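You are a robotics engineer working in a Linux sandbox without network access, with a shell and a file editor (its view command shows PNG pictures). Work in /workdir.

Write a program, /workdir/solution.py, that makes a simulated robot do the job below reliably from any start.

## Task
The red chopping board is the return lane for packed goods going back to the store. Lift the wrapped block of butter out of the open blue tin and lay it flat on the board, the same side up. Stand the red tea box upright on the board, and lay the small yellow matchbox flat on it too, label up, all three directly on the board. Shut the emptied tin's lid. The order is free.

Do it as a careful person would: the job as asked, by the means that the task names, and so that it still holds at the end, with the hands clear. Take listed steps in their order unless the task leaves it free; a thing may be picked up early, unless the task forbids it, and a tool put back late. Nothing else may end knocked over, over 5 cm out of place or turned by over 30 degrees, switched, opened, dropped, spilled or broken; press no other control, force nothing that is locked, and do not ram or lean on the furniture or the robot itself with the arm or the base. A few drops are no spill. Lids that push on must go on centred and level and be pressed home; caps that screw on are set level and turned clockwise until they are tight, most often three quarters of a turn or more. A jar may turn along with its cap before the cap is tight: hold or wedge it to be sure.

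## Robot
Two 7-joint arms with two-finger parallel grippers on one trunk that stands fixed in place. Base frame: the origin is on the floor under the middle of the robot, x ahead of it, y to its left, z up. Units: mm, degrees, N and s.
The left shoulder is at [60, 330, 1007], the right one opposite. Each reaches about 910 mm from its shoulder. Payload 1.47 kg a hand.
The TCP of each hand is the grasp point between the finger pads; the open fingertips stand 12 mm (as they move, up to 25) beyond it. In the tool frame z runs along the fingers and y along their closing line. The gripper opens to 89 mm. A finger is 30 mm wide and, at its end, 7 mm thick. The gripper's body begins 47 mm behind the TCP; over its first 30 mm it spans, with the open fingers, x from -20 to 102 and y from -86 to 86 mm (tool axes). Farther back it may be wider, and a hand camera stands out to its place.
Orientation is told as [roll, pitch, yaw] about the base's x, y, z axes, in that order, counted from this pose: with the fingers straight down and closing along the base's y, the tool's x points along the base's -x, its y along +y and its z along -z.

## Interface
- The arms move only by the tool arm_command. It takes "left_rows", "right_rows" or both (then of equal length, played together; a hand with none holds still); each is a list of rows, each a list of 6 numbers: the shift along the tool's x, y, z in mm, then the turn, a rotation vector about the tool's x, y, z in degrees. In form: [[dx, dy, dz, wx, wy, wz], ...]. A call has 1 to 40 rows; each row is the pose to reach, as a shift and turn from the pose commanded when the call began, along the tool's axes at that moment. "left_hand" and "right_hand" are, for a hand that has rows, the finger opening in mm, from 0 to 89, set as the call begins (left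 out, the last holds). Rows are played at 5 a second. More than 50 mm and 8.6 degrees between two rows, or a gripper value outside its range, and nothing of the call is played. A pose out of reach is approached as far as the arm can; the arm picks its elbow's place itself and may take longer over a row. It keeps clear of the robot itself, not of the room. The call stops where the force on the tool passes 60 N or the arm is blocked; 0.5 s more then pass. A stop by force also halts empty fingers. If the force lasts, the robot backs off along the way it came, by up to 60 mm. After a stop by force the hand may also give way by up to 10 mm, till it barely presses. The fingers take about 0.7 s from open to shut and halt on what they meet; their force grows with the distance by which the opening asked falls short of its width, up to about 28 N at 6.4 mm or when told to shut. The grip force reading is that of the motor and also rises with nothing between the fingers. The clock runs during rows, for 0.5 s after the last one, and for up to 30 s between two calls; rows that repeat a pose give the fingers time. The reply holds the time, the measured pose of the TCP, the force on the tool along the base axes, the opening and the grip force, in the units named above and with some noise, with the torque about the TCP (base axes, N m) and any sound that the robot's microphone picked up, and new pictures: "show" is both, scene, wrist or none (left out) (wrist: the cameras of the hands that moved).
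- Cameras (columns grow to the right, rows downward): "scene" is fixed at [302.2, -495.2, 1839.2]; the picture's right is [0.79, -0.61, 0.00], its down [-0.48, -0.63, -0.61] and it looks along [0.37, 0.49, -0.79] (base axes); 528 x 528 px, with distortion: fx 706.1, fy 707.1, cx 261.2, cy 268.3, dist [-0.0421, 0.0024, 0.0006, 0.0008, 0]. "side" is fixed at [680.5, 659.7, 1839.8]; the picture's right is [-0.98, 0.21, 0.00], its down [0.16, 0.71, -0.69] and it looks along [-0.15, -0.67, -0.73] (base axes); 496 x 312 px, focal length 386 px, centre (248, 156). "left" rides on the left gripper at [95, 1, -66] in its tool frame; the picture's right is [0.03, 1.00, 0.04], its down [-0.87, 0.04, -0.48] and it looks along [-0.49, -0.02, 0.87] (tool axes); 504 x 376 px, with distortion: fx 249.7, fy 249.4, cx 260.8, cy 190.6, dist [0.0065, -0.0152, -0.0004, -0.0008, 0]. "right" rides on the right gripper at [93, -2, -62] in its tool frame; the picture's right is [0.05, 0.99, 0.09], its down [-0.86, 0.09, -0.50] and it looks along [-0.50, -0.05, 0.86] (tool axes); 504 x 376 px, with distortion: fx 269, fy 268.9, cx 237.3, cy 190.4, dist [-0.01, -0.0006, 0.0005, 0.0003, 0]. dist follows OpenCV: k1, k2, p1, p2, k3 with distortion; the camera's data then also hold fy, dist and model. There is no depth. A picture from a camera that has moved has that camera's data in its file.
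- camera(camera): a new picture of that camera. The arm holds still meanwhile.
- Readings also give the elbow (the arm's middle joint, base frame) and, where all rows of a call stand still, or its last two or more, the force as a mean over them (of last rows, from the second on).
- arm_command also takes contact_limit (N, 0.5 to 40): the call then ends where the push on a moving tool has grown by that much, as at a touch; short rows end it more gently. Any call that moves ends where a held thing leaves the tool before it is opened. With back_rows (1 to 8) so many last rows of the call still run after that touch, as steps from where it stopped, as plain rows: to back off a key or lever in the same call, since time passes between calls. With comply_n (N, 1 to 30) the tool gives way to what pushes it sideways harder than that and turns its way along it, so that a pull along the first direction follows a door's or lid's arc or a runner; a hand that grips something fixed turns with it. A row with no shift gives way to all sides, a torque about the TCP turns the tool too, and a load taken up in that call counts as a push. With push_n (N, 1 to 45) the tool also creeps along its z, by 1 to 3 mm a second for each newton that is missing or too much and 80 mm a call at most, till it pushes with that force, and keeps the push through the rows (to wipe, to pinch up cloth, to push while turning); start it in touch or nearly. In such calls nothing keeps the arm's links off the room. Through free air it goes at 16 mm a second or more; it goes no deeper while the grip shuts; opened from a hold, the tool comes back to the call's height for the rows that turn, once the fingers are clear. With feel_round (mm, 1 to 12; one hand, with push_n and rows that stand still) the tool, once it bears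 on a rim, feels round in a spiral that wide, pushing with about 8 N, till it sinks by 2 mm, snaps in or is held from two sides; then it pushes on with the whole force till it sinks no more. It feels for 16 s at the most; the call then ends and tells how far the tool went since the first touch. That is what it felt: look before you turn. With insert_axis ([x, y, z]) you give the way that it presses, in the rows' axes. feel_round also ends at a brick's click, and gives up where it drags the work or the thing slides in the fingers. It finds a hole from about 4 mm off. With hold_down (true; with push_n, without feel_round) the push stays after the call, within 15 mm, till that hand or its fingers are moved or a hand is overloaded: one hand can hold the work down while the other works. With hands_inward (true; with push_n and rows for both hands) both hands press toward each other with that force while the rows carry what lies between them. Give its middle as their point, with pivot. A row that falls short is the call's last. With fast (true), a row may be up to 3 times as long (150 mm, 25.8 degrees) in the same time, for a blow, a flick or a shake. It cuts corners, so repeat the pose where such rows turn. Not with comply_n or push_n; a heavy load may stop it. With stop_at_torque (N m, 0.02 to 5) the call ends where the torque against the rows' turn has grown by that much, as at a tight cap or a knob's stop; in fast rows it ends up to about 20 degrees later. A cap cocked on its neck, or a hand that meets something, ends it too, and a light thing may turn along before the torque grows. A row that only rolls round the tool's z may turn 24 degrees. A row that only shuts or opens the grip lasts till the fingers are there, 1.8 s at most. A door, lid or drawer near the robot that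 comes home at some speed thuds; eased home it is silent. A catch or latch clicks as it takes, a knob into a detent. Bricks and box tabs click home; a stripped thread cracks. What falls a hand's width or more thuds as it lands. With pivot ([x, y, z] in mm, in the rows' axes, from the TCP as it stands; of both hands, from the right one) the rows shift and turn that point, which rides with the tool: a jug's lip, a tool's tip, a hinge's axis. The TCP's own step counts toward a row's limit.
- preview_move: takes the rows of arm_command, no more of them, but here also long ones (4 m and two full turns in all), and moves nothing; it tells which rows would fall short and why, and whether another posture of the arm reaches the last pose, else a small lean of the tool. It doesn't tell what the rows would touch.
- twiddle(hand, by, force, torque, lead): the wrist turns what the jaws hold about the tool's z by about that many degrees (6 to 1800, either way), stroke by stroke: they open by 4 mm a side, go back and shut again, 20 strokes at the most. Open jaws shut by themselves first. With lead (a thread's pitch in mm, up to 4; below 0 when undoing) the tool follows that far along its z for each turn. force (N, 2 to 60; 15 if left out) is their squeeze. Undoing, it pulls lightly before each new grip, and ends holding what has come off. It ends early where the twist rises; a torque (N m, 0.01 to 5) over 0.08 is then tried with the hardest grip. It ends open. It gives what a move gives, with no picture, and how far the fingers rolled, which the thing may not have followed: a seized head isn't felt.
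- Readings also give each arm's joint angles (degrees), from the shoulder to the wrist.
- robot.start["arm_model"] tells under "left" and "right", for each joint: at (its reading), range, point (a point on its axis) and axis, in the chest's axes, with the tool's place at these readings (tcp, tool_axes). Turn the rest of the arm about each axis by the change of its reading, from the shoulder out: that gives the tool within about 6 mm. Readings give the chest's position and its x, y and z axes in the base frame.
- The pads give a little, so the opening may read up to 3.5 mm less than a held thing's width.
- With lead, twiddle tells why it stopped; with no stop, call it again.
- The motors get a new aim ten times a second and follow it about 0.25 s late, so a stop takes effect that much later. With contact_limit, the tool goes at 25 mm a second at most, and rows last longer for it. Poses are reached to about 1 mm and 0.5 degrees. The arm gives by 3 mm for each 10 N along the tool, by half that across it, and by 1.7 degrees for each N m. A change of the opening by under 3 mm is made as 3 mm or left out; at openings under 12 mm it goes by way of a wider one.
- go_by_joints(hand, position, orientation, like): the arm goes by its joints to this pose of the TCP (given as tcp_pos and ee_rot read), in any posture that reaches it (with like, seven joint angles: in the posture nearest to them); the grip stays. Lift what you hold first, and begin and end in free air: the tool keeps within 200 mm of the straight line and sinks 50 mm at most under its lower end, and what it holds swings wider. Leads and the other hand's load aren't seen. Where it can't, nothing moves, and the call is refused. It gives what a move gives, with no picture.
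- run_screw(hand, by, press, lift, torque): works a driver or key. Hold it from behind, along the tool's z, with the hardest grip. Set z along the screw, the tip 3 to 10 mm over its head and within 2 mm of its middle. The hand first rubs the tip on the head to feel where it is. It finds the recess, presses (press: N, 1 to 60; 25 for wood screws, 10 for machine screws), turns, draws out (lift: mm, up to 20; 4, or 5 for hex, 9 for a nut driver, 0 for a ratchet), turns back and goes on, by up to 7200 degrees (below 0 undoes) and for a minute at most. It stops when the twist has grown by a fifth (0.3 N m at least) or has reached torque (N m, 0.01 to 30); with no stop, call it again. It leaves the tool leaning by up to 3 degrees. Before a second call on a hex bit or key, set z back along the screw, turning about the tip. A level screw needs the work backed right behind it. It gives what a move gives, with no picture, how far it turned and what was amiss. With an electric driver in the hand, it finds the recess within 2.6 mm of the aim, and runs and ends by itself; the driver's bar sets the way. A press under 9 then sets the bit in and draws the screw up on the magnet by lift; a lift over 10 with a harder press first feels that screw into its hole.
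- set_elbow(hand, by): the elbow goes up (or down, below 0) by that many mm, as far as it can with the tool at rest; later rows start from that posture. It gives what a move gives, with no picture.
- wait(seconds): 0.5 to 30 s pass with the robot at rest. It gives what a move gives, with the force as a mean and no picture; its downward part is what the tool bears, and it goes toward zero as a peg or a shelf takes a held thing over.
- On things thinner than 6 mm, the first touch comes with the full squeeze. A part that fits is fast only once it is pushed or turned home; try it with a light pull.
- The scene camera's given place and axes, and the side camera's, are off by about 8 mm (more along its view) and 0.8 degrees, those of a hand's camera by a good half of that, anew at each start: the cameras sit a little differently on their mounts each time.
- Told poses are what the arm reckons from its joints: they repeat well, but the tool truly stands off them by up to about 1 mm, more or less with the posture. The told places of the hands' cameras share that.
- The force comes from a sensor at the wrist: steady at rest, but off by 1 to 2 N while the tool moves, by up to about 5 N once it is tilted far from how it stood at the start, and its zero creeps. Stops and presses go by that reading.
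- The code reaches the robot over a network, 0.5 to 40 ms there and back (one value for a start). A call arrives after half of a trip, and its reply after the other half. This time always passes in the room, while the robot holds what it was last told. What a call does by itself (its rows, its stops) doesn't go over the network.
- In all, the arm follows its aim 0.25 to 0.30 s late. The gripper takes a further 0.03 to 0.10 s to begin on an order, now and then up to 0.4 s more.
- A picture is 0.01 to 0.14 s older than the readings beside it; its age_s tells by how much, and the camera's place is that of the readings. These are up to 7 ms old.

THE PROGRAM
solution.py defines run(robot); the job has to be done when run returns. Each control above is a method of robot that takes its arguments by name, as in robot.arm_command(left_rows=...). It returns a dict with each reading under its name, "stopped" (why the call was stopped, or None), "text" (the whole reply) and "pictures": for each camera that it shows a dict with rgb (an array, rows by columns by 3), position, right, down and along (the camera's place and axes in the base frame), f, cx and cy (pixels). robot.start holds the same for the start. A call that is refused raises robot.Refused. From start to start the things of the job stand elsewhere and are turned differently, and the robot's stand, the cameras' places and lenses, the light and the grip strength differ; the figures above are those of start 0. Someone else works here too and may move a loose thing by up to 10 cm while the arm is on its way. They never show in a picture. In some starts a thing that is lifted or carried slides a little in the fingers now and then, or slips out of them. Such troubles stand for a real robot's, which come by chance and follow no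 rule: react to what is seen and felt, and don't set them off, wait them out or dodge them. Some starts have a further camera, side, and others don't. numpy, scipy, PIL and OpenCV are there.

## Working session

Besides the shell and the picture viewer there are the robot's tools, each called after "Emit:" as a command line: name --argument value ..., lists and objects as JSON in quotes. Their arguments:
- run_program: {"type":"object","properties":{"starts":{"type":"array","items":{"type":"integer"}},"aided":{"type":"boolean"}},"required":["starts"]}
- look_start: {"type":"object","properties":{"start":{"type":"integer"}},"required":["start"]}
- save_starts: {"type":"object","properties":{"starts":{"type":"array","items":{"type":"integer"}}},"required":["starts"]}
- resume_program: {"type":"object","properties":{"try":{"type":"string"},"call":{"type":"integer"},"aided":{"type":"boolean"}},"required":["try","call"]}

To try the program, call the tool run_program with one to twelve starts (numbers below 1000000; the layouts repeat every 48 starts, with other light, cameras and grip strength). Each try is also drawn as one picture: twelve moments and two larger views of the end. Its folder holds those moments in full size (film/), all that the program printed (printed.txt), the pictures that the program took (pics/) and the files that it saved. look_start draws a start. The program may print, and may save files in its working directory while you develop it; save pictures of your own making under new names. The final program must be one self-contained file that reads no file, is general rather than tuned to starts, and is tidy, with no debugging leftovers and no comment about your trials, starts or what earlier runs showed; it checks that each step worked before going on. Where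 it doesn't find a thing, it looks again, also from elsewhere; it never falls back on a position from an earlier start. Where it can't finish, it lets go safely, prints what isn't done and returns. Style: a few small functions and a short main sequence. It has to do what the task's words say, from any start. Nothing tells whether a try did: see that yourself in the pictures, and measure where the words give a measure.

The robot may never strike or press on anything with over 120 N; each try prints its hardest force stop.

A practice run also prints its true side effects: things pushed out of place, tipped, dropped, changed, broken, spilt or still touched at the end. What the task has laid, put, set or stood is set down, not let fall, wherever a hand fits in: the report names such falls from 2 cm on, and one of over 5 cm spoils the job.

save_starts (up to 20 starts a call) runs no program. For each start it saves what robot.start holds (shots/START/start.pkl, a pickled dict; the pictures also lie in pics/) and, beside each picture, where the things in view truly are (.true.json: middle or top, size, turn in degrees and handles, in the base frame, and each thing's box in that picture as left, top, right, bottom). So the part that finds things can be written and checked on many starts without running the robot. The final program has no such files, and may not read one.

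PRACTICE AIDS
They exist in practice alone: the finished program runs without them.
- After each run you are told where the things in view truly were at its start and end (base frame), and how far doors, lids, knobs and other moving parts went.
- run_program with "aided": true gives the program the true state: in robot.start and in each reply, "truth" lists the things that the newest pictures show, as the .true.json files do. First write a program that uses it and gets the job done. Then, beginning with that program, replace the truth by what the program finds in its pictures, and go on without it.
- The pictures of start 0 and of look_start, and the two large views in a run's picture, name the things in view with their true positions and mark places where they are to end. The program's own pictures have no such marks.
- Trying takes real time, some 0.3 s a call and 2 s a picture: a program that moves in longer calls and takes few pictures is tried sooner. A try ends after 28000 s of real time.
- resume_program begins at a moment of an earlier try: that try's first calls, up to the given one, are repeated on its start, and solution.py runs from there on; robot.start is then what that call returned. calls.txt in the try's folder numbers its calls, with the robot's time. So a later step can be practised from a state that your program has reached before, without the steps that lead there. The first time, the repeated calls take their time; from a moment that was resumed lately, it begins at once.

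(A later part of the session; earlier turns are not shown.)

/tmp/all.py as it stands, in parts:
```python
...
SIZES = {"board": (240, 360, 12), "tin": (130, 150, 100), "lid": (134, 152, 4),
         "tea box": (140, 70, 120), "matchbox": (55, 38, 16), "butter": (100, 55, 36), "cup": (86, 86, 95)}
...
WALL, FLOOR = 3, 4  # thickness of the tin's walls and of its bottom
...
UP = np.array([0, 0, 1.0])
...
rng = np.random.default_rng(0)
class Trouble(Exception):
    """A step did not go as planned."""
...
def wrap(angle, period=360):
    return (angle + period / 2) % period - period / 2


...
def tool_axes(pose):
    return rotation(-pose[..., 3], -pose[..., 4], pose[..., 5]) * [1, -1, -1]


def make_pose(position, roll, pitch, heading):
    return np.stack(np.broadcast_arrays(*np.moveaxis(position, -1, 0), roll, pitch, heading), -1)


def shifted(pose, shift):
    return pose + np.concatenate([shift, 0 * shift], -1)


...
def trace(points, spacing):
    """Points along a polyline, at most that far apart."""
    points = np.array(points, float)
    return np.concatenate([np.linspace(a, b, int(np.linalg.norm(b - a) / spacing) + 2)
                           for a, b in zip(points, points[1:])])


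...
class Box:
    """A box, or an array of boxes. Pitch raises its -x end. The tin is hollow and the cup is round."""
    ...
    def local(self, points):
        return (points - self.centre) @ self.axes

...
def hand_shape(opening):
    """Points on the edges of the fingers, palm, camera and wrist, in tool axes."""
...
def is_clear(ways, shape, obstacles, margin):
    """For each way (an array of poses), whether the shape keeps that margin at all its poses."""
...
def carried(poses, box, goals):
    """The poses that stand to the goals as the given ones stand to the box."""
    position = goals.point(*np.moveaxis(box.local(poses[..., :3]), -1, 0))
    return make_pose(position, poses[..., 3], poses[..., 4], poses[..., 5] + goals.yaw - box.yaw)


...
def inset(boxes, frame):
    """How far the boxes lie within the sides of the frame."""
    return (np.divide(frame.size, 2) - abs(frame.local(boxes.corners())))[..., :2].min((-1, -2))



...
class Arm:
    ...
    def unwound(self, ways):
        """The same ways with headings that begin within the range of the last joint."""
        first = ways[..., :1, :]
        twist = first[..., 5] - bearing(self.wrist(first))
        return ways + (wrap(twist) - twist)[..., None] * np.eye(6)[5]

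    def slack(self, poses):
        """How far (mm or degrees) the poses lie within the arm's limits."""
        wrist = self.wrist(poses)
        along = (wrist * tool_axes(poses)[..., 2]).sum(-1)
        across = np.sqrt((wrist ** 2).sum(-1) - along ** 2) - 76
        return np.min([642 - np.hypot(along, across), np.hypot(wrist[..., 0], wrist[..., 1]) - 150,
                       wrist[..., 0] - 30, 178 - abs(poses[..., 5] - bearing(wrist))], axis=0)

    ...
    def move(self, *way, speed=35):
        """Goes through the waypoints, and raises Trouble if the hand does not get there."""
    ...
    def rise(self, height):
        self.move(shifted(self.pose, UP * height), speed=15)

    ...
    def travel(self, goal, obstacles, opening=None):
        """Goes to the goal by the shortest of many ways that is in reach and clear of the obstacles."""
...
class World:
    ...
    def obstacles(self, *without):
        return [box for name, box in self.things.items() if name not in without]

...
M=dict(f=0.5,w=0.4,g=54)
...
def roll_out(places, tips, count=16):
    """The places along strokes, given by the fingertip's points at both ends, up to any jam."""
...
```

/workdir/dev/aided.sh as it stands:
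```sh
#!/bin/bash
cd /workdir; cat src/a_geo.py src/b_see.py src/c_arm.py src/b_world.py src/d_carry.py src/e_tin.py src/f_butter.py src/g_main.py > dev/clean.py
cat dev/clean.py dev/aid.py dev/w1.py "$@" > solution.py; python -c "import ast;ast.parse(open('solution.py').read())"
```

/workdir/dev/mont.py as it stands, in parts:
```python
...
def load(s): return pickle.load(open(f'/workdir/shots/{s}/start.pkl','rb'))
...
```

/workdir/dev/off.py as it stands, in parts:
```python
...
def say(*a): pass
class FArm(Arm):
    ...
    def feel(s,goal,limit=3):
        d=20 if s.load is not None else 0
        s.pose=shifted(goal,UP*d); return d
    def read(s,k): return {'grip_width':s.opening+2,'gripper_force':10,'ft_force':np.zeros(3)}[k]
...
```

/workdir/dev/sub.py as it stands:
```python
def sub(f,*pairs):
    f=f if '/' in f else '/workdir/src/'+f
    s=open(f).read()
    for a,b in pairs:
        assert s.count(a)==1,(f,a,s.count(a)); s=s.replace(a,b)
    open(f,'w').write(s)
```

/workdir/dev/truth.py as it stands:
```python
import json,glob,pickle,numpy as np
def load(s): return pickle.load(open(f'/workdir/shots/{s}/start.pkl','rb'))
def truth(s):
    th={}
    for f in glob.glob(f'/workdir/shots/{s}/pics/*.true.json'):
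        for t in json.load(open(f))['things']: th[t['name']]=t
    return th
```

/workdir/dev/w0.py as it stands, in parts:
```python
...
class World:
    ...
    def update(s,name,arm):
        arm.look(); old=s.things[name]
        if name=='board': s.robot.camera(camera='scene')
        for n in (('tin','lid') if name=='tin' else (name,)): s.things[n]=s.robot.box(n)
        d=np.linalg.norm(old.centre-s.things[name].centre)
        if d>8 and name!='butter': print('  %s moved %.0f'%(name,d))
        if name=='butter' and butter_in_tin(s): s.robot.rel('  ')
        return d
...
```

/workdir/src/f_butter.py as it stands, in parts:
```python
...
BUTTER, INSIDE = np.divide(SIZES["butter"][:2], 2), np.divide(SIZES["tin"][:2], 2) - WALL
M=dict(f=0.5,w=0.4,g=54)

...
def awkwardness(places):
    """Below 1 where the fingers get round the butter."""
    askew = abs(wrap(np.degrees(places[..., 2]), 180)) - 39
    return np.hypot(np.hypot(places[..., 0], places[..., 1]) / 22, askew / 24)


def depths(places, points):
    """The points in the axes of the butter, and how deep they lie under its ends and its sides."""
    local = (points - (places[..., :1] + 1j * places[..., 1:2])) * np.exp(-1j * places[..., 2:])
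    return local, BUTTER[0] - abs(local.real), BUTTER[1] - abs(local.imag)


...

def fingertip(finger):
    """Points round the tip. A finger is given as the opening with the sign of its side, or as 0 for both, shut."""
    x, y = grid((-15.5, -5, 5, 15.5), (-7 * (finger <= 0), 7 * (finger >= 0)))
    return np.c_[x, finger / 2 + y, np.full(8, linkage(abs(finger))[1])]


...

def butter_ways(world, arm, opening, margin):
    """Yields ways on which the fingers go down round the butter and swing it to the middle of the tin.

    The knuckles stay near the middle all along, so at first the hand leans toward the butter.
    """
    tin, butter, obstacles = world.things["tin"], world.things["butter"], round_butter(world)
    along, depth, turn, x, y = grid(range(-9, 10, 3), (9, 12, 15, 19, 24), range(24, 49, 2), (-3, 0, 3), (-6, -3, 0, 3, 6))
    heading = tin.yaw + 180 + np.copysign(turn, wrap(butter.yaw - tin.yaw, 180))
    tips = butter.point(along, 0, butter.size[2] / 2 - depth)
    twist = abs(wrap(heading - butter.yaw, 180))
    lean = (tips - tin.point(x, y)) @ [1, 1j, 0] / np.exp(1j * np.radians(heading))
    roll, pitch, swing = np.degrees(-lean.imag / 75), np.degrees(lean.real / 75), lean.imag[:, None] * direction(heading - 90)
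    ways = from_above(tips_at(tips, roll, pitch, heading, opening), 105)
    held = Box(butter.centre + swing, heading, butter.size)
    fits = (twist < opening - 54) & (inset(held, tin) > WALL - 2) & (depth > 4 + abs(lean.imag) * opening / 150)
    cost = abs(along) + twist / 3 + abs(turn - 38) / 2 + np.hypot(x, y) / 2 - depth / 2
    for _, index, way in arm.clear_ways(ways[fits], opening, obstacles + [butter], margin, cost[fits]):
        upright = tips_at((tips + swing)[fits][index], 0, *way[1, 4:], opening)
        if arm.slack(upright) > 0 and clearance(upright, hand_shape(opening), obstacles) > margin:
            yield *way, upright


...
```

```bash
cd /workdir && for d in runs/012_* runs/013_* runs/014_* runs/015_*; do echo "## $d"; head -c 900 $d/printed.txt; done; grep -h "drag\|twist\|butter" runs/007_start*/printed.txt | cut -c1-125 | head -40; python dev/stats.py | sed 's/.*bt //' | tr '\n' ' '
```

```text
## runs/012_start0
69.0 69.6 1.4 None | 68.5 69.6 2.2 None | 68.0 69.2 3.9 None lift -1.2 3.7 | 67.5 69.2 4.8 None | 67.0 68.8 5.4 None lift -1.1 5.1 | 66.5 68.8 8.1 None | 66.0 68.4 10.3 None | 65.5 68.4 10.9 None | 65.0 68.0 11.4 None | 64.5 67.6 12.0 None | 64.0 66.8 10.9 None | 63.5 66.4 12.0 None | 63.0 66.4 13.3 None | 62.5 65.6 14.1 None | ## runs/012_start10
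69.0 70.0 1.9 None | 68.5 70.0 2.7 None | 68.0 69.6 4.5 None lift -1.0 4.5 | 67.5 69.6 4.7 None | 67.0 69.2 7.6 None lift -1.2 7.5 | 66.5 69.2 7.9 None | 66.0 69.2 8.6 None | 65.5 69.2 10.0 None | 65.0 69.2 11.2 None | 64.5 68.7 13.2 None | 64.0 68.7 13.3 None | 63.5 68.7 13.5 None | 63.0 68.7 14.3 None | 62.5 68.7 17.5 None | ## runs/012_start23
69.0 69.5 2.4 None | 68.5 69.5 2.3 None | 68.0 69.5 4.6 None lift -0.8 4.4 | 67.5 69.5 5.1 None | 67.0 69.2 5.9 None lift -0.8 5.4 | 66.5 69.2 8.0 None | 66.0 69.2 8.0 None | 65.5 69.2 8.5 None | 65.0 69.2 10.8 None | 64.5 68.8 11.3 None | 64.0 68.8 13.3 None | 63.5 68.8 14.0 None | 63.0 68.8 15.9 None | 62.5 68.8 16.4 None | ## runs/012_start27
69.0 69.6 1.4 None | 68.5 69.1 2.1 None | 68.0 69.1 2.7 None lift -1.0 2.0 | 67.5 68.8 4.6 None | 67.0 68.5 5.2 None lift -0.9 4.6 | 66.5 68.5 5.0 None | 66.0 68.5 5.2 None | 65.5 67.5 6.4 None | 65.0 67.2 6.6 None | 64.5 66.9 6.6 None | 64.0 65.9 6.9 None | 63.5 65.9 6.4 None | 63.0 65.3 7.1 None | 62.5 64.8 6.7 None | ## runs/013_start10
Traceback (most recent call last):
  File "solution.py", line 418, in run
    robot=Spy(robot); w=World(robot); arms=[Arm(w,'left'),Arm(w,'right')]
  File "solution.py", line 367, in __init__
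    def __init__(s,robot): s.r=robot; s.start=robot.start; s.Refused=robot.Refused; s.K={}; s.log=[]; s.note(robot.start,'start'); s.last=robot.start
                                                                                                      ~~~~~~^^^^^^^^^^^^^^^^^^^^^
  File "solution.py", line 370, in note
    for c,p in (r.get('pictures') or {}).items(): s.log.append((n,c,p,r.get('truth'),{k:v for k,v in getattr(s,'last',r).items() if k.startswith(('left_','right_'))}))
Traceback (most recent call last):
  File "solution.py", line 418, in run
    robot=Spy(robot); w=World(robot); arms=[Arm(w,'left'),Arm(w,'right')]
  File "solution.py", line 367, in __init__
    def __init__(s,robot): s.r=robot; s.start=robot.start; s.Refused=robot.Refused; s.K={}; s.log=[]; s.note(robot.start,'start'); s.last=robot.start
                                                                                                      ~~~~~~^^^^^^^^^^^^^^^^^^^^^
  File "solution.py", line 370, in note
    for c,p in (r.get('pictures') or {}).items(): s.log.append((n,c,p,r.get('truth'),{k:v for k,v in getattr(s,'last',r).items() if k.startswith(('left_','right_'))}))
[array([ -42.5,  -37.9,   12.3,  107.5, -146.8,  -78.2,  141.6]), array([ -45.8,  -38.6,   13.1,  107.9, -144.9,  -79.2,  139.8])]
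start butter [-1.4 14.5] -7 tin [ 697.6 -278.5] -7 lid 100
Traceback (most recent call last):
  File "solution.py", line 424, in run
    if tea.distance(w.things['tin'].point(-160,np.array([-60,0,60]))).min()>25: pull_tin(w,arm)
                                                                                ~~~~~~~~^^^^^^^
  File "solution.py", line 330, in pull_tin
    arm.travel(way[0], world.obstacles())
    ~~~~~~~~~~^^^^^^^^^^^^^^^^^^^^^^^^^^^
  File "solution.py", line 263, in travel
    return self.move(*way[1:], speed=20 if low else 35, n## runs/014_start11
[array([ -41.7,  -37.9,   12.1,  107.5, -147.3,  -77.8,  142.2]), array([ -38.9,  -37.5,   11.5,  107.1, -149.3,  -77.1,  144.2])]
start butter [-16.3  -7.2] 82 tin [ 734.4 -235.4] -12 lid 87
Traceback (most recent call last):
  File "solution.py", line 424, in run
    if tea.distance(w.things['tin'].point(-160,np.array([-60,0,60]))).min()>25: pull_tin(w,arm)
                                                                                ~~~~~~~~^^^^^^^
  File "solution.py", line 320, in pull_tin
    tin = inspect_tin(world, arm)
  File "solution.py", line 309, in inspect_tin
    arm.travel(make_pose(tin.point(-70, 0, 120), 0, 30, tin.yaw), world.obstacles())
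[array([-11.2, -48.1,  -1.1, 133.7,  22.1,  55.1, -33.6]), array([  9.8, -50.5, -13.1, 134.7,   2.9,  51.6, -18.5])]
start butter [-1.4 14.5] -7 tin [ 697.6 -278.5] -7 lid 100
pulled butter [-3.8 17.2] -6 tin [ 627.6 -267.5] -7 lid 100
  left 5.4 [-0.1  0.6  0.8] [-1.1  0.1  5. ] [ 0.6 -0.1  6.2] dz -1.1 turn -34 None
dragged butter [-0.9  1.8] -34 tin [ 629.6 -267.9] -8 lid 100
  left 5.4 [0.2 0.4 0. ] [-0.9  0.   4.9] [ 0.9 -1.1  7.1] dz -1.2 turn -6 None
dragged butter [-0.6 -0.2] -39 tin [ 629.6 -267.9] -8 lid 101
## runs/015_start11
[array([  4.8, -49.6, -10.3, 134.6,   8.1,  51.9, -22.4]), array([  5.9, -49.9, -10.9, 134.6,   6.7,  51.8, -21.5])]
start butter [-16.3  -7.2] 82 tin [ 734.4 -235.4] -12 lid 87
pulled butter [-17.5  -6.4] 82 tin [ 664.4 -220.4] -12 lid 87
opened butter [-17.5  -6.4] 82 tin [ 664.4 -220.4] -12 lid 87
  left 6.4 [-0.5 -0.1  1. ] [-0.9  0.2  4.9] [-0.5 -1.7  7.8] dz -0.9 turn -42 None
dragged butter [-17.6  -6.7] 82 tin [ 682.8 -220.4] -22 lid 100
  left 6.3 [-0.4  0.1  0.8] [-1.1 -0.1  4.5] [-0.5 -1.1  7.2] dz -1.0 turn -42 None
dragged butter [-17.4  -7.1] 82 tin [ 700.6 -219.1] -31 lid 101
       ('butter', [640.0, -231.0, 931.0], 135.0, 0) ('pantry tin lid', [713.0, -231.0, 1011.0], [-0.09, 1.0, 0.0], 100.9)
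drag3 t 26.2 p [ 645.3 -233.9  971.5] [0.2, -0.2, 45.0] F [-1.0, 0.3, 2.9] T [-0.04, -0.04, -0.02] w 45.6 0.1 stop 
       ('butter', [642.0, -232.0, 930.0], 135.0, 0) ('pantry tin lid', [713.0, -231.0, 1011.0], [-0.09, 1.0, 0.0], 100.9)
drag6 t 28.2 p [ 649.8 -236.8  971.3] [0.3, -0.2, 44.9] F [-1.8, 1.0, 5.9] T [-0.06, 0.08, -0.05] w 45.9 1.0 stop 
       ('butter', [646.0, -234.0, 930.0], 135.0, 0) ('pantry tin lid', [713.0, -231.0, 1011.0], [-0.09, 1.0, 0.0], 100.9)
twist6 t 30.9 p [ 650.8 -237.9  971.3] [-0.1, -0.2, 54.7] F [-1.2, -0.2, 6.5] T [0.02, 0.09, -0.09] w 45.6 1.0 stop 
       ('butter', [647.0, -236.0, 930.0], 139.0, 0) ('pantry tin lid', [714.0, -231.0, 1011.0], [-0.09, 1.0, 0.0], 100.9)
twist15 t 33.5 p [ 650.9 -237.9  968.7] [-0.2, -0.4, 64.0] F [-4.5, -0.2, 15.3] T [0.04, -0.01, -0.42] w 45.9 1.7 stop 
       ('butter', [647.0, -237.0, 929.0], 143.0, 0) ('pantry tin lid', [714.0, -230.0, 1011.0], [-0.09, 1.0, 0.0], 105.0)
       ('butter', [682.0, -317.0, 917.0], -117.0, 0) ('pantry tin lid', [752.0, -303.0, 997.0], [-0.13, 0.99, 0.0], 101.1)
drag3 t 25.8 p [ 686.  -312.3  957.3] [0.0, 0.0, -26.8] F [-0.8, 0.1, 2.5] T [0.01, -0.04, 0.03] w 45.6 0.0 stop 
       ('butter', [682.0, -317.0, 917.0], -117.0, 0) ('pantry tin lid', [752.0, -303.0, 997.0], [-0.13, 0.99, 0.0], 101.2)
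drag6 t 27.7 p [ 690.3 -309.8  956.7] [-0.2, 0.0, -26.9] F [-2.8, -0.7, 6.0] T [-0.1, 0.04, 0.02] w 46.4 1.0 stop 
       ('butter', [686.0, -315.0, 916.0], -117.0, 0) ('pantry tin lid', [752.0, -303.0, 997.0], [-0.13, 0.99, 0.0], 101.2)
twist6 t 30.2 p [ 690.8 -308.7  956.6] [0.0, -0.1, -36.7] F [-1.0, 0.0, 6.8] T [-0.05, 0.08, 0.1] w 46.0 0.8 stop 
       ('butter', [686.0, -315.0, 916.0], -117.0, 0) ('pantry tin lid', [752.0, -303.0, 997.0], [-0.13, 0.99, 0.0], 101.2)
twist15 t 32.8 p [ 691.1 -309.   953.8] [0.1, -0.4, -46.3] F [-2.4, -2.2, 14.2] T [-0.07, 0.07, 0.35] w 46.4 2.1 stop 
       ('butter', [685.0, -315.0, 915.0], -118.0, 0) ('pantry tin lid', [752.0, -303.0, 997.0], [-0.13, 0.99, 0.0], 102.2)
[ -0. -10.  62.] [ -3. -16.   1.] [-13.   1.  89.] [-6. -5. 56.] [ 5. -7. 43.] [  5. -13.  -7.] [-16.   2. -72.] 7 missing [-8. -5. -3.] [ -5.  -4. -18.] [-1. 14. -7.] [-16.  -7.  82.] [ 2. 17. -5.] [ -5. -16. -36.] [  7.  14. -65.] [  6. -22.  -2.] [ -5. -14. -28.] [-3. 16. 34.] [ -0.  11. -76.] [12. 17. 80.] [ -8.   7. -50.] [  1. -12. -29.] [ -2.  12. -53.] [ -8. -13.  61.] [-4. 17. 21.] [  0.  -1. -43.] [ 1. -1.  1.] [ 0. -0. 25.] [  8. -15. -78.] [ -3.  15. -58.] [ 1. 10. 11.] [-19.   5.  89.] [ -1. -16. -52.] [ -4.  14. -10.] [  3. -20.   4.] [-16.   7.  71.] 
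```

```bash
cd /workdir/dev && cat > fitp.py <<'E'
exec(open('/workdir/dev/off.py').read())
import glob,re
D=[]
for d in sorted(sum([glob.glob('/workdir/runs/'+a+'*') for a in sys.argv[1:]],[])):
    R=[r for k,r in pickle.load(open(d+'/moves.pkl','rb')) if k==-1]
    L=open(d+'/trace.txt').read().split('\n'); I=[i for i,l in enumerate(L) if l.startswith('   push')]
    for r,i in zip([r for r in R if 'left' in r],I):
        nx=[x for x in L[i:i+5] if ' rel ' in x]
        if 'p1' in r and nx:
            v=np.array(re.findall(r'-?\d+\.?\d*',nx[0].split(' rel ')[1]),float); D.append((d[-8:],r,v))
def res(show=0):
    E=[]
    for d,r,v in D:
        p=roll_out(r['place'][None],r['tips'][None])[0,round(r['share']*16)-1]; e=np.r_[v[:2]-p[:2],wrap(v[2]-np.degrees(p[2]),180)]; E.append(e)
        if show: print(d,r['opening'],'move',(p-r['place'])*[1,1,57.3],'err',e,'F %.1f'%np.hypot(*r['f'][:2]))
    return np.abs(E).mean(0)
for f in (0.1,0.2,0.3,0.4,0.5):
    print(f,*[(M.update(f=f,g=g),res())[1] for g in (42,48,54,60)])
M.update(f=0.25,g=54); res(1)
E
python fitp.py 042
```

```text
0.1 [1.8 2.6 3.4] [1.7 2.6 2.4] [1.7 2.6 2. ] [1.9 2.7 1.9]
0.2 [1.7 2.7 3.5] [1.5 2.7 2.5] [1.6 2.7 1.9] [1.9 2.7 1.8]
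0.3 [1.7 2.6 3.6] [1.4 2.8 2.6] [1.6 2.8 1.9] [2.  2.9 1.8]
0.4 [1.7 2.9 4. ] [1.5 3.1 2.7] [1.7 3.3 2. ] [2.1 3.3 1.7]
0.5 [1.8 3.2 4.2] [1.7 3.3 3. ] [1.9 3.4 2.1] [2.1 3.6 1.6]
_start11 46 move [13.1 -5.9 -7.4] err [-2.8  3.4  0.2] F 0.2
_start11 0 move [ 17.9  -5.8 -15.7] err [-6.   1.   4.5] F 1.6
_start11 46 move [ 5.1 17.2 -3.9] err [ -4.9 -16.4   3.7] F 2.0
_start11 0 move [ 6.8 -1.8 -6. ] err [-1.8  0.6  1. ] F 1.2
2_start2 46 move [12.2 -2.2  9.3] err [-0.3  0.  -0.2] F 0.1
2_start2 0 move [15.7  0.5 14.6] err [-1.6  2.  -1.7] F 0.7
2_start2 0 move [ 1.1 -4.1  1.7] err [-0.2  0.3 -1.9] F 0.5
2_start2 -46 move [-0.5 -9.6  2.2] err [-0.9  1.6 -0.5] F 0.4
2_start2 0 move [-21.3  -6.6  19.6] err [ 1.8  1.6 -3.4] F 0.6
_start31 46 move [ 21.3   3.  -12. ] err [ 0.1 -3.9 -0.5] F 0.3
_start31 -46 move [ 5.7 10.8 -2.8] err [-0.3 -8.4  5.1] F 0.4
_start31 0 move [ 7.3 -3.7 -4.1] err [ 0.6 -0.1 -0.1] F 0.4
_start31 0 move [ 0.5  7.9 -4.1] err [1.5 1.6 1.2] F 1.0
_start31 46 move [1.5 1.3 0. ] err [ 0.3  3.8 -2.7] F 0.3
_start31 0 move [-22.8   3.8 -22.7] err [-0.7 -1.4  3.4] F 0.0
_start35 46 move [13.3 -1.7 -5.7] err [-2.7  0.5 -0.5] F 1.3
_start35 -46 move [ 11.4  -3.6 -11.1] err [-1.2 -0.1 -0.7] F 0.8
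```

```bash
cd /workdir && python - <<'E'
import sys; sys.path.insert(0,'dev')
from sub import sub
s=open('src/f_butter.py').read()
a=s.index('def fingertip(finger)'); b=s.index('def butter_ways')
s=s[:a]+'''def dip(finger, depth, roll, pitch, heading):
    """Dips a finger below the butter's top in the middle of the tin. Returns the hand's pose, points round the
    dipped part, and which of the SHIFTS along x and along y keep the hand off the walls and the open lid.

    A finger is given as the opening with the sign of its side, or as 0 for both, shut.
    """
    pose, shape = make_pose(0 * UP, roll, pitch, heading), hand_shape(abs(finger))
    points, own = shape @ tool_axes(pose).T, shape[:, 1] * finger >= 0
    lowest = points[own, 2].min()
    pose[:3] = np.r_[-points[own & (shape[:, 2] > 22), :2].mean(0), abs(roll) / 8 - depth - lowest]
    points += pose[:3]
    wet = points[own & (points[:, 2] < 0.8)] @ [1, 1j, 0]
    corners = wet[(wet[:, None] * np.exp(-1j * np.radians(heading + np.arange(45, 360, 90)))).real.argmax(0)]
    outline = np.r_[corners, (corners + np.roll(corners, 1)) / 2]
    height = points[:, 2] - (SIZES["tin"][2] - FLOOR - SIZES["butter"][2])
    free = np.array([abs(abs(np.unique(points[height < 3, axis].round()) + SHIFTS[:, None]) - wall).min(1) > 4.6
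                     for axis, wall in enumerate(INSIDE + WALL / 2)])
    free[0] &= SHIFTS + (points[:, 0] - 0.15 * height.clip(0, 130))[height > 0].max() < INSIDE[0] - 1
    return pose, outline, free


@lru_cache(None)
def strokes():
    """Many strokes that keep off the tin: the opening, and at both ends the pose and the dipped part's outline."""
    found = []
    for (finger, depth, pitch), heading in product(DIPS, range(0, 360, 10)):
        poses, outlines, free = map(np.array, zip(*(dip(finger, depth, roll, pitch, heading) for roll in range(-28, 29, 7))))
        rolls = rng.integers(len(poses), size=(1500, 2))
        rolls = rolls[free.any(2).all(1)[rolls].all(1)]
        spots = (abs(rng.uniform(-66, 66, (len(rolls), 2, 2, 1)) - SHIFTS) + 999 * ~free[rolls]).argmin(-1)
        roll, x, y = np.int32(np.linspace(*np.dstack([rolls, spots]).swapaxes(0, 1), 9).round()).T
        shifts = SHIFTS[spots] @ [1, 1j]
        other = shifts[:, 0] + 1j * finger * np.exp(1j * np.radians(heading))  # an idle finger stays outside
        usable = (free[roll, 0, x] & free[roll, 1, y]).all(1) & (abs(abs(np.diff(shifts)[:, 0]) - 40) < 28)
        usable &= (finger == 0) | (abs(other.real) > INSIDE[0]) | (abs(other.imag) > INSIDE[1])
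        found.append((np.full(usable.sum(), abs(finger)), (poses[rolls] + SHIFTS[spots] @ np.eye(6)[:2])[usable],
                      (outlines[rolls] + shifts[..., None])[usable]))
    return [np.concatenate(part) for part in zip(*found)]


def plan_push(place, tips):
    """The stroke, and the share of it, that begins the best series of up to four pushes."""
    places, costs, firsts, best = place[None], np.zeros(1), None, (np.inf, None)
    for _ in range(4):
        state, stroke = rng.integers((len(places), len(tips)), size=(200000, 2)).T
        gap = -np.minimum(*depths(places[state], tips[stroke, 0])[1:]).max(1)
        state, stroke = np.unique(np.c_[state, stroke][(gap > 3.5) & (gap < 18)], axis=0).T
        ends = roll_out(places[state], tips[stroke])
        push, step = np.nonzero(abs((ends - places[state, None]) / [4, 4, 0.07]).max(-1) > 1)
        if len(push) == 0:
            break
        firsts = np.c_[stroke[push], (step + 1) / ends.shape[1]] if firsts is None else firsts[state[push]]
        places = ends[push, step]
        costs = costs[state[push]] + 0.2 + 0.08 * awkwardness(places)
        order = np.argsort(costs + awkwardness(places).clip(0.45), kind="stable")
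        best = min(best, (costs[order[0]] + 2 * max(awkwardness(places[order[0]]), 0.45), tuple(firsts[order[0]])))
        if best[0] < costs.min() + 1.3:
            break
        distinct = order[np.sort(np.unique(np.round(places[order] / [5, 5, 0.1]), axis=0, return_index=True)[1])[:100]]
        places, costs, firsts = places[distinct], costs[distinct], firsts[distinct]
    if best[1] is None:
        raise Trouble("no finger gets down beside the butter")
    return int(best[1][0]), best[1][1]


def push_butter(world, arm):
    tin, butter = world.things["tin"], world.things["butter"]
    openings, ends, tips = strokes()
    level = Box(np.r_[0, 0, tin.centre[2] - butter.top], 0, tin.size)
    ends = arm.unwound(carried(ends, level, tin))
    usable = arm.slack(np.concatenate([ends, shifted(ends, 85 * UP)], 1)).min(1) > 3
    usable[usable] = is_clear(ends[usable], hand_shape(46)[::20], world.obstacles("tin", "lid", "butter"), 15)
    place=np.r_[tin.local(butter.centre)[:2], np.radians(butter.yaw - tin.yaw)]
    index, share = plan_push(place, tips[usable])
    start, end = ends[usable][index]
    way = np.linspace(start, start + share * (end - start), 10)
    rec=dict(place=place,tips=tips[usable][index],share=share,opening=openings[usable][index],way=way,tin=vars(tin),butter=vars(butter)); rec['pred']=roll_out(place[None],rec['tips'][None])[0,round(share*16)-1]; world.robot.moves.append((-1,rec))
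    arm.travel(shifted(way[0], UP * 85), world.obstacles(), int(openings[usable][index]))
    rec['left']=arm.feel(way[0]); rec['p0']=arm.pose; f0=arm.read('ft_force'); rec['f']=f0*0
    if rec['left'] < 3.5:
        way[:, 2] += (arm.pose[2] - way[0, 2] + 0.5) * bool(world.readings["stopped"])
        arm.move(*way[1:], speed=4)
        rec['p1']=arm.pose; rec['f']=arm.read('ft_force')-f0
        arm.move(way[-2])
    say('   push o%d z%.0f %s %s len %.0f left %.1f F %s pred %s %.0f'%(rec['opening'],start[2]-butter.top,wrap(start[3:]-[0,0,tin.yaw]),way[-1,3:5],share*np.linalg.norm((end-start)[:2]),rec['left'],rec['f'],rec['pred'][:2],wrap(np.degrees(rec['pred'][2]),180)))
    arm.rise(85)


'''+s[b:]
s=s.replace('M=dict(f=0.5,w=0.4,g=54)','''SHIFTS = np.arange(-66, 67)
DIPS = [(46, 6.8, 0), (-46, 6.8, 0), *product([0], (6.8, 14), (0, 10, 20))]  # finger, depth and pitch
M=dict(f=0.2,w=0.4,g=54)''').replace('/ 22, askew / 24)','/ 16, askew / 25)')
open('src/f_butter.py','w').write(s)
E
cat > dev/t9.py <<'E'
# push plans from random places, with a differing 'true' model
exec(open('/workdir/dev/off.py').read())
if len(sys.argv)>3: DIPS=eval(sys.argv[3])
t=time.time(); F,E,T=strokes(); print([(F==f).sum() for f in (0,46)],time.time()-t)
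TRUE=dict(f=float(sys.argv[1]),w=0.4,g=float(sys.argv[2])); PLAN=dict(M)
def go(p):
    p=np.array([p[0],p[1],np.radians(p[2])]); out=[]; t=time.time()
    for k in range(9):
        out.append('(%.0f,%.0f,%.0f)'%(p[0],p[1],wrap(np.degrees(p[2]),180)))
        if awkwardness(p)<0.9: break
        M.update(PLAN); i,sh=plan_push(p+rng.normal(0,1,3)*[.7,.7,.015],T); M.update(TRUE); p=roll_out(p[None],T[i][None])[0,round(sh*16)-1]; out.append(' %s%.0f,%.0f,%.0f '%('s' if F[i] else 'o' if E[i,0,2]>17.5 else 'D',*wrap(E[i,0,3:])))
    return '%d '%k+''.join(out)+' %.0fs'%(time.time()-t)
with mp.Pool(2) as pool:
    for o in pool.imap(go,[(12,17,80),(8,-15,-78),(20,0,90),(20,20,90),(15,-10,85),(20,12,75),(20,-12,75),(-20,0,90),(-20,20,90),(-20,-15,78),(0,0,90),(0,20,90),(0,0,0),(10,20,0),(-10,-20,0),(8,-20,5)]): print(o,flush=True)
E
cd dev; time python t9.py 0.3 56
```

```text
[np.int64(35932), np.int64(1142)] 0.9965682029724121
3 (12,17,80) o-28,0,-120 (12,19,80) o28,0,90 (-12,15,60) o21,10,-180 (4,1,53) 1s
3 (8,-15,-78) o28,20,100 (-7,-15,-65) o28,0,150 (-14,-15,-59) s0,0,-180 (4,-0,-49) 1s
5 (20,0,-90) s7,0,-170 (19,-7,-86) o21,0,-150 (16,-19,-79) o-28,0,-80 (6,-15,-68) o14,20,80 (-8,-15,-54) o-28,0,150 (3,-0,-50) 5smultiprocessing.pool.RemoteTraceback: 
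"""
Traceback (most recent call last):
  File "/workdir/dev/t9.py", line 11, in go
    M.update(PLAN); i,sh=plan_push(p+rng.normal(0,1,3)*[.7,.7,.015],T); M.update(TRUE); p=roll_out(p[None],T[i][None])[0,round(sh*16)-1]; out.append(' %s%.0f,%.0f,%.0f '%('s' if F[i] else 'o' if E[i,0,2]>17.5 else 'D',*wrap(E[i,0,3:])))
                         ~~~~~~~~~^^^^^^^^^^^^^^^^^^^^^^^^^^^^^^^^^^^^
  File "/tmp/all.py", line 1011, in plan_push
    raise Trouble("no finger gets down beside the butter")
Trouble: no finger gets down beside the butter
"""

The above exception was the direct cause of the following exception:

Traceback (most recent call last):
  File "/workdir/dev/t9.py", line 14, in <module>
    for o in pool.imap(go,[(12,17,80),(8,-15,-78),(20,0,90),(20,20,90),(15,-10,85),(20,12,75),(20,-12,75),(-20,0,90),(-20,20,90),(-20,-15,78),(0,0,90),(0,20,90),(0,0,0),(10,20,0),(-10,-20,0),(8,-20,5)]): print(o,flush=True)
             ~~~~~~~~~^^^^^^^^^^^^^^^^^^^^^^^^^^^^^^^^^^^^^^^^^^^^^^^^^^^^^^^^^^^^^^^^^^^^^^^^^^^^^^^^^^^^^^^^^^^^^^^^^^^^^^^^^^^^^^^^^^^^^^^^^^^^^^^^^^^^^^^^^^^^^^^^^^^^^^^^^^^^^^^^^^^^^^^^^^^^^^^^^^^^
Trouble: no finger gets down beside the butter

real	0m10.286s
user	0m17.930s
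sys	0m0.975s
```

```bash
cd /workdir && python - <<'E'
import sys; sys.path.insert(0,'dev')
from sub import sub
sub('f_butter.py',('''        spots = (abs(rng.uniform(-66, 66, (len(rolls), 2, 2, 1)) - SHIFTS) + 999 * ~free[rolls]).argmin(-1)''',
'''        wishes = rng.uniform(-1, 1, (len(rolls), 2, 2)) * [[66], [45]]
        spots = (abs(wishes.cumsum(1)[..., None] - SHIFTS) + 999 * ~free[rolls]).argmin(-1)'''))
s=open('dev/t9.py').read()
s=s[:s.index('with mp.Pool')]+'''def go2(p):
    try: return go(p)
    except Trouble: return '9 %s'%(p,)
r=np.random.default_rng(1); P=[]; tin=Box(0*UP,0,SIZES['tin'])
while len(P)<120:
    p=r.uniform([-24,-24,-90],[24,24,90])
    if np.hypot(*p[:2])<24 and inset(Box(np.r_[p[:2],0],p[2],SIZES['butter']),tin)>4: P.append(p)
with mp.Pool(2) as pool: R=pool.map(go2,P)
print(np.bincount([int(o[0]) for o in R])); print(*[o for o in R if int(o[0])>4],sep='\\n')
'''
open('dev/t9.py','w').write(s)
E
cd dev; time python t9.py 0.3 56; time python t9.py 0.3 56 '[(46, 6.8, 0), (-46, 6.8, 0), (0,6.8,0),(0,14,0)]'
```

```text
[np.int64(17346), np.int64(927)] 1.0594611167907715
[24 22 26 20 13  9  4  0  2]
5 (-11,-16,85) s7,0,-100 (-2,-15,79) o14,10,-180 (11,-16,68) o-28,0,-120 (-1,-8,60) o21,0,-180 (9,-11,51) s21,0,-80 (7,1,39) 3s
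8 (16,-5,85) o14,0,-60 (17,-5,86) s-7,0,-180 (16,0,86) o21,10,0 (20,18,81) s7,0,-160 (25,15,78) o28,20,40 (25,18,79) o-28,0,-130 (12,15,66) o28,10,90 (-8,17,47) o28,0,-150 (3,1,42) 9s
5 (-6,0,-87) s0,0,-90 (2,-1,-82) o28,0,90 (-19,-3,-70) s0,0,-90 (-7,-1,-64) o-28,0,150 (3,9,-57) o14,0,130 (-5,1,-51) 3s
5 (-7,13,-85) o-28,0,-70 (-18,14,-76) s-7,0,80 (-0,16,-72) o-14,0,130 (13,15,-59) s0,0,0 (12,4,-56) o21,10,90 (-3,-1,-48) 3s
5 (7,5,-84) o-7,0,-180 (24,8,-76) s0,0,-180 (18,-8,-69) o-21,10,-70 (6,-16,-63) o28,10,100 (-7,-16,-51) o-28,0,150 (5,-1,-46) 3s
6 (18,-9,-86) o-28,20,0 (18,-14,-83) o14,0,-160 (19,-19,-81) s-28,0,170 (24,-17,-78) o28,0,130 (18,-16,-73) o28,0,110 (-5,-17,-50) o-28,0,150 (5,-2,-45) 7s
5 (-3,-18,84) o-28,0,-120 (-23,-17,76) s0,0,90 (-7,-15,62) s0,0,-150 (-3,-15,58) o-21,20,20 (7,-16,49) o-28,0,-130 (-3,-4,50) 3s
5 (-16,5,-83) s0,0,-90 (-3,4,-74) s0,0,0 (-1,-7,-71) s-21,0,-180 (7,-7,-64) o28,20,70 (-8,-11,-52) o-28,0,150 (2,3,-46) 2s
6 (3,20,-90) o28,10,90 (-19,16,72) o21,10,110 (-22,1,74) s-14,0,80 (-18,0,73) s-14,0,80 (-7,-2,68) o21,0,-170 (10,-5,54) o28,10,70 (-2,3,48) 4s
8 (19,-11,88) o21,0,-160 (18,-17,-89) s-14,0,170 (22,-16,-86) s-14,0,-170 (28,-13,-82) o-21,20,-10 (26,-18,-79) o0,10,130 (28,-15,-83) o21,10,170 (27,-19,-81) o-21,0,160 (30,-16,-85) o28,0,160 (29,-21,-84) o-21,10,-160  12s
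5 (1,14,90) o-28,20,50 (13,11,84) o28,0,80 (-3,10,71) s21,0,-180 (10,8,60) o28,0,90 (-6,13,48) s7,0,-170 (2,-0,43) 3s
6 (-9,11,-84) o-28,0,-70 (-18,6,-77) s0,0,-90 (-7,6,-70) o-21,0,-60 (-14,0,-66) o28,20,-50 (-4,9,-64) o-14,0,130 (10,12,-52) o28,0,140 (0,-2,-46) 3s
6 (22,-1,-80) s0,0,-180 (21,-8,-81) o-14,20,30 (21,-8,-81) D-21,10,50 (23,-12,-79) o28,0,130 (17,-13,-74) o28,0,110 (-9,-17,-51) o-28,0,150 (3,0,-44) 6s
5 (-15,-6,-87) s-7,0,100 (-2,-8,-78) o28,0,90 (-18,-8,-67) o28,0,60 (-15,6,-62) o14,10,-70 (-7,7,-57) o-14,0,130 (5,12,-48) 3s
5 (-8,4,90) s0,0,100 (3,3,84) o21,0,-170 (18,3,73) o-28,0,-120 (7,11,64) o-28,10,-140 (-4,16,56) o28,0,-150 (5,3,52) 3s
[np.int64(7213), np.int64(927)] 0.5034966468811035
[24 18 30 18 16 11  1  1  1]
6 (16,-5,85) s-7,0,-180 (16,3,86) o-28,0,-180 (14,14,82) o28,0,80 (-3,14,68) o28,0,-150 (7,6,65) o28,0,90 (-9,9,55) s0,0,-180 (4,4,45) 5s
5 (-6,0,-87) o28,0,80 (-17,-0,83) o21,0,160 (-21,-18,79) s0,0,90 (-6,-16,65) o7,0,-180 (7,-16,53) o-28,0,-130 (-2,-3,49) 3s
5 (-7,13,-85) o-28,0,-80 (-22,6,-78) s-7,0,100 (-8,6,-70) o-28,0,150 (6,15,-59) s0,0,-100 (11,7,-55) o28,0,140 (2,-5,-48) 3s
5 (7,5,-84) o-14,0,60 (11,-8,-79) o28,0,110 (1,-16,-75) s-21,0,-180 (14,-15,-64) o28,0,100 (-9,-16,-49) o-28,0,150 (3,-1,-43) 3s
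5 (18,-9,-86) s0,0,170 (18,-12,-85) o28,0,130 (12,-14,-80) o28,0,110 (-4,-16,-67) o-21,0,140 (13,1,-61) o28,0,90 (-2,-4,-53) 4s
5 (-16,5,-83) s7,0,-100 (-3,12,-78) o-28,0,-70 (-19,1,-70) s0,0,-90 (-10,2,-65) o-28,0,150 (2,15,-55) o28,0,140 (-8,1,-51) 3s
5 (3,20,-90) o28,0,90 (-14,16,74) s-14,0,70 (0,7,73) o28,0,-170 (13,5,64) o28,0,90 (-7,11,50) s7,0,-170 (1,-0,45) 3s
8 (19,-11,88) o21,0,-180 (24,-10,83) o21,0,170 (24,-15,82) o28,0,160 (22,-20,84) o28,0,100 (16,-23,-90) o28,0,140 (11,-21,-86) o28,0,90 (1,-20,-86) o-28,0,-70 (-9,-18,-78) s-14,0,110 (0,-12,-77) s-21,0,-180  8s
5 (-14,-0,-72) s7,0,-100 (-7,3,-70) o21,0,100 (-14,1,-67) o28,0,60 (-15,6,-64) o-28,0,150 (3,18,-46) o28,0,140 (-5,4,-43) 2s
5 (1,14,90) o28,0,90 (-14,11,78) s-14,0,70 (-3,5,76) s0,0,-180 (10,4,66) o28,0,90 (-9,8,53) s0,0,-180 (4,2,44) 3s
5 (-9,11,-84) o28,0,110 (-21,5,-76) s-7,0,100 (-8,5,-70) o-21,0,140 (11,16,-54) s-14,0,80 (11,11,-53) o28,0,140 (0,-3,-47) 2s
7 (22,-1,-80) s0,0,-180 (22,-5,-80) o21,0,-160 (21,-13,-76) D-7,0,-180 (25,-12,-77) o28,0,130 (18,-13,-72) o28,0,140 (10,-16,-65) o28,0,100 (-8,-17,-48) o-28,0,150 (2,0,-45) 5s
5 (-15,-6,-87) s-14,0,100 (-3,-8,-79) s-21,0,70 (2,-18,-77) s-21,0,-180 (12,-16,-70) o28,0,100 (-8,-16,-50) o-28,0,150 (4,-1,-44) 2s
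5 (-5,19,-87) D-28,0,-80 (-13,17,-81) s-14,0,90 (-1,16,-74) o-7,0,-180 (14,15,-61) s0,0,0 (12,-1,-57) o28,0,90 (-1,-5,-49) 3s
real	1m16.057s
user	2m15.547s
sys	0m8.057s

real	1m0.727s
user	1m46.933s
sys	0m7.782s
```

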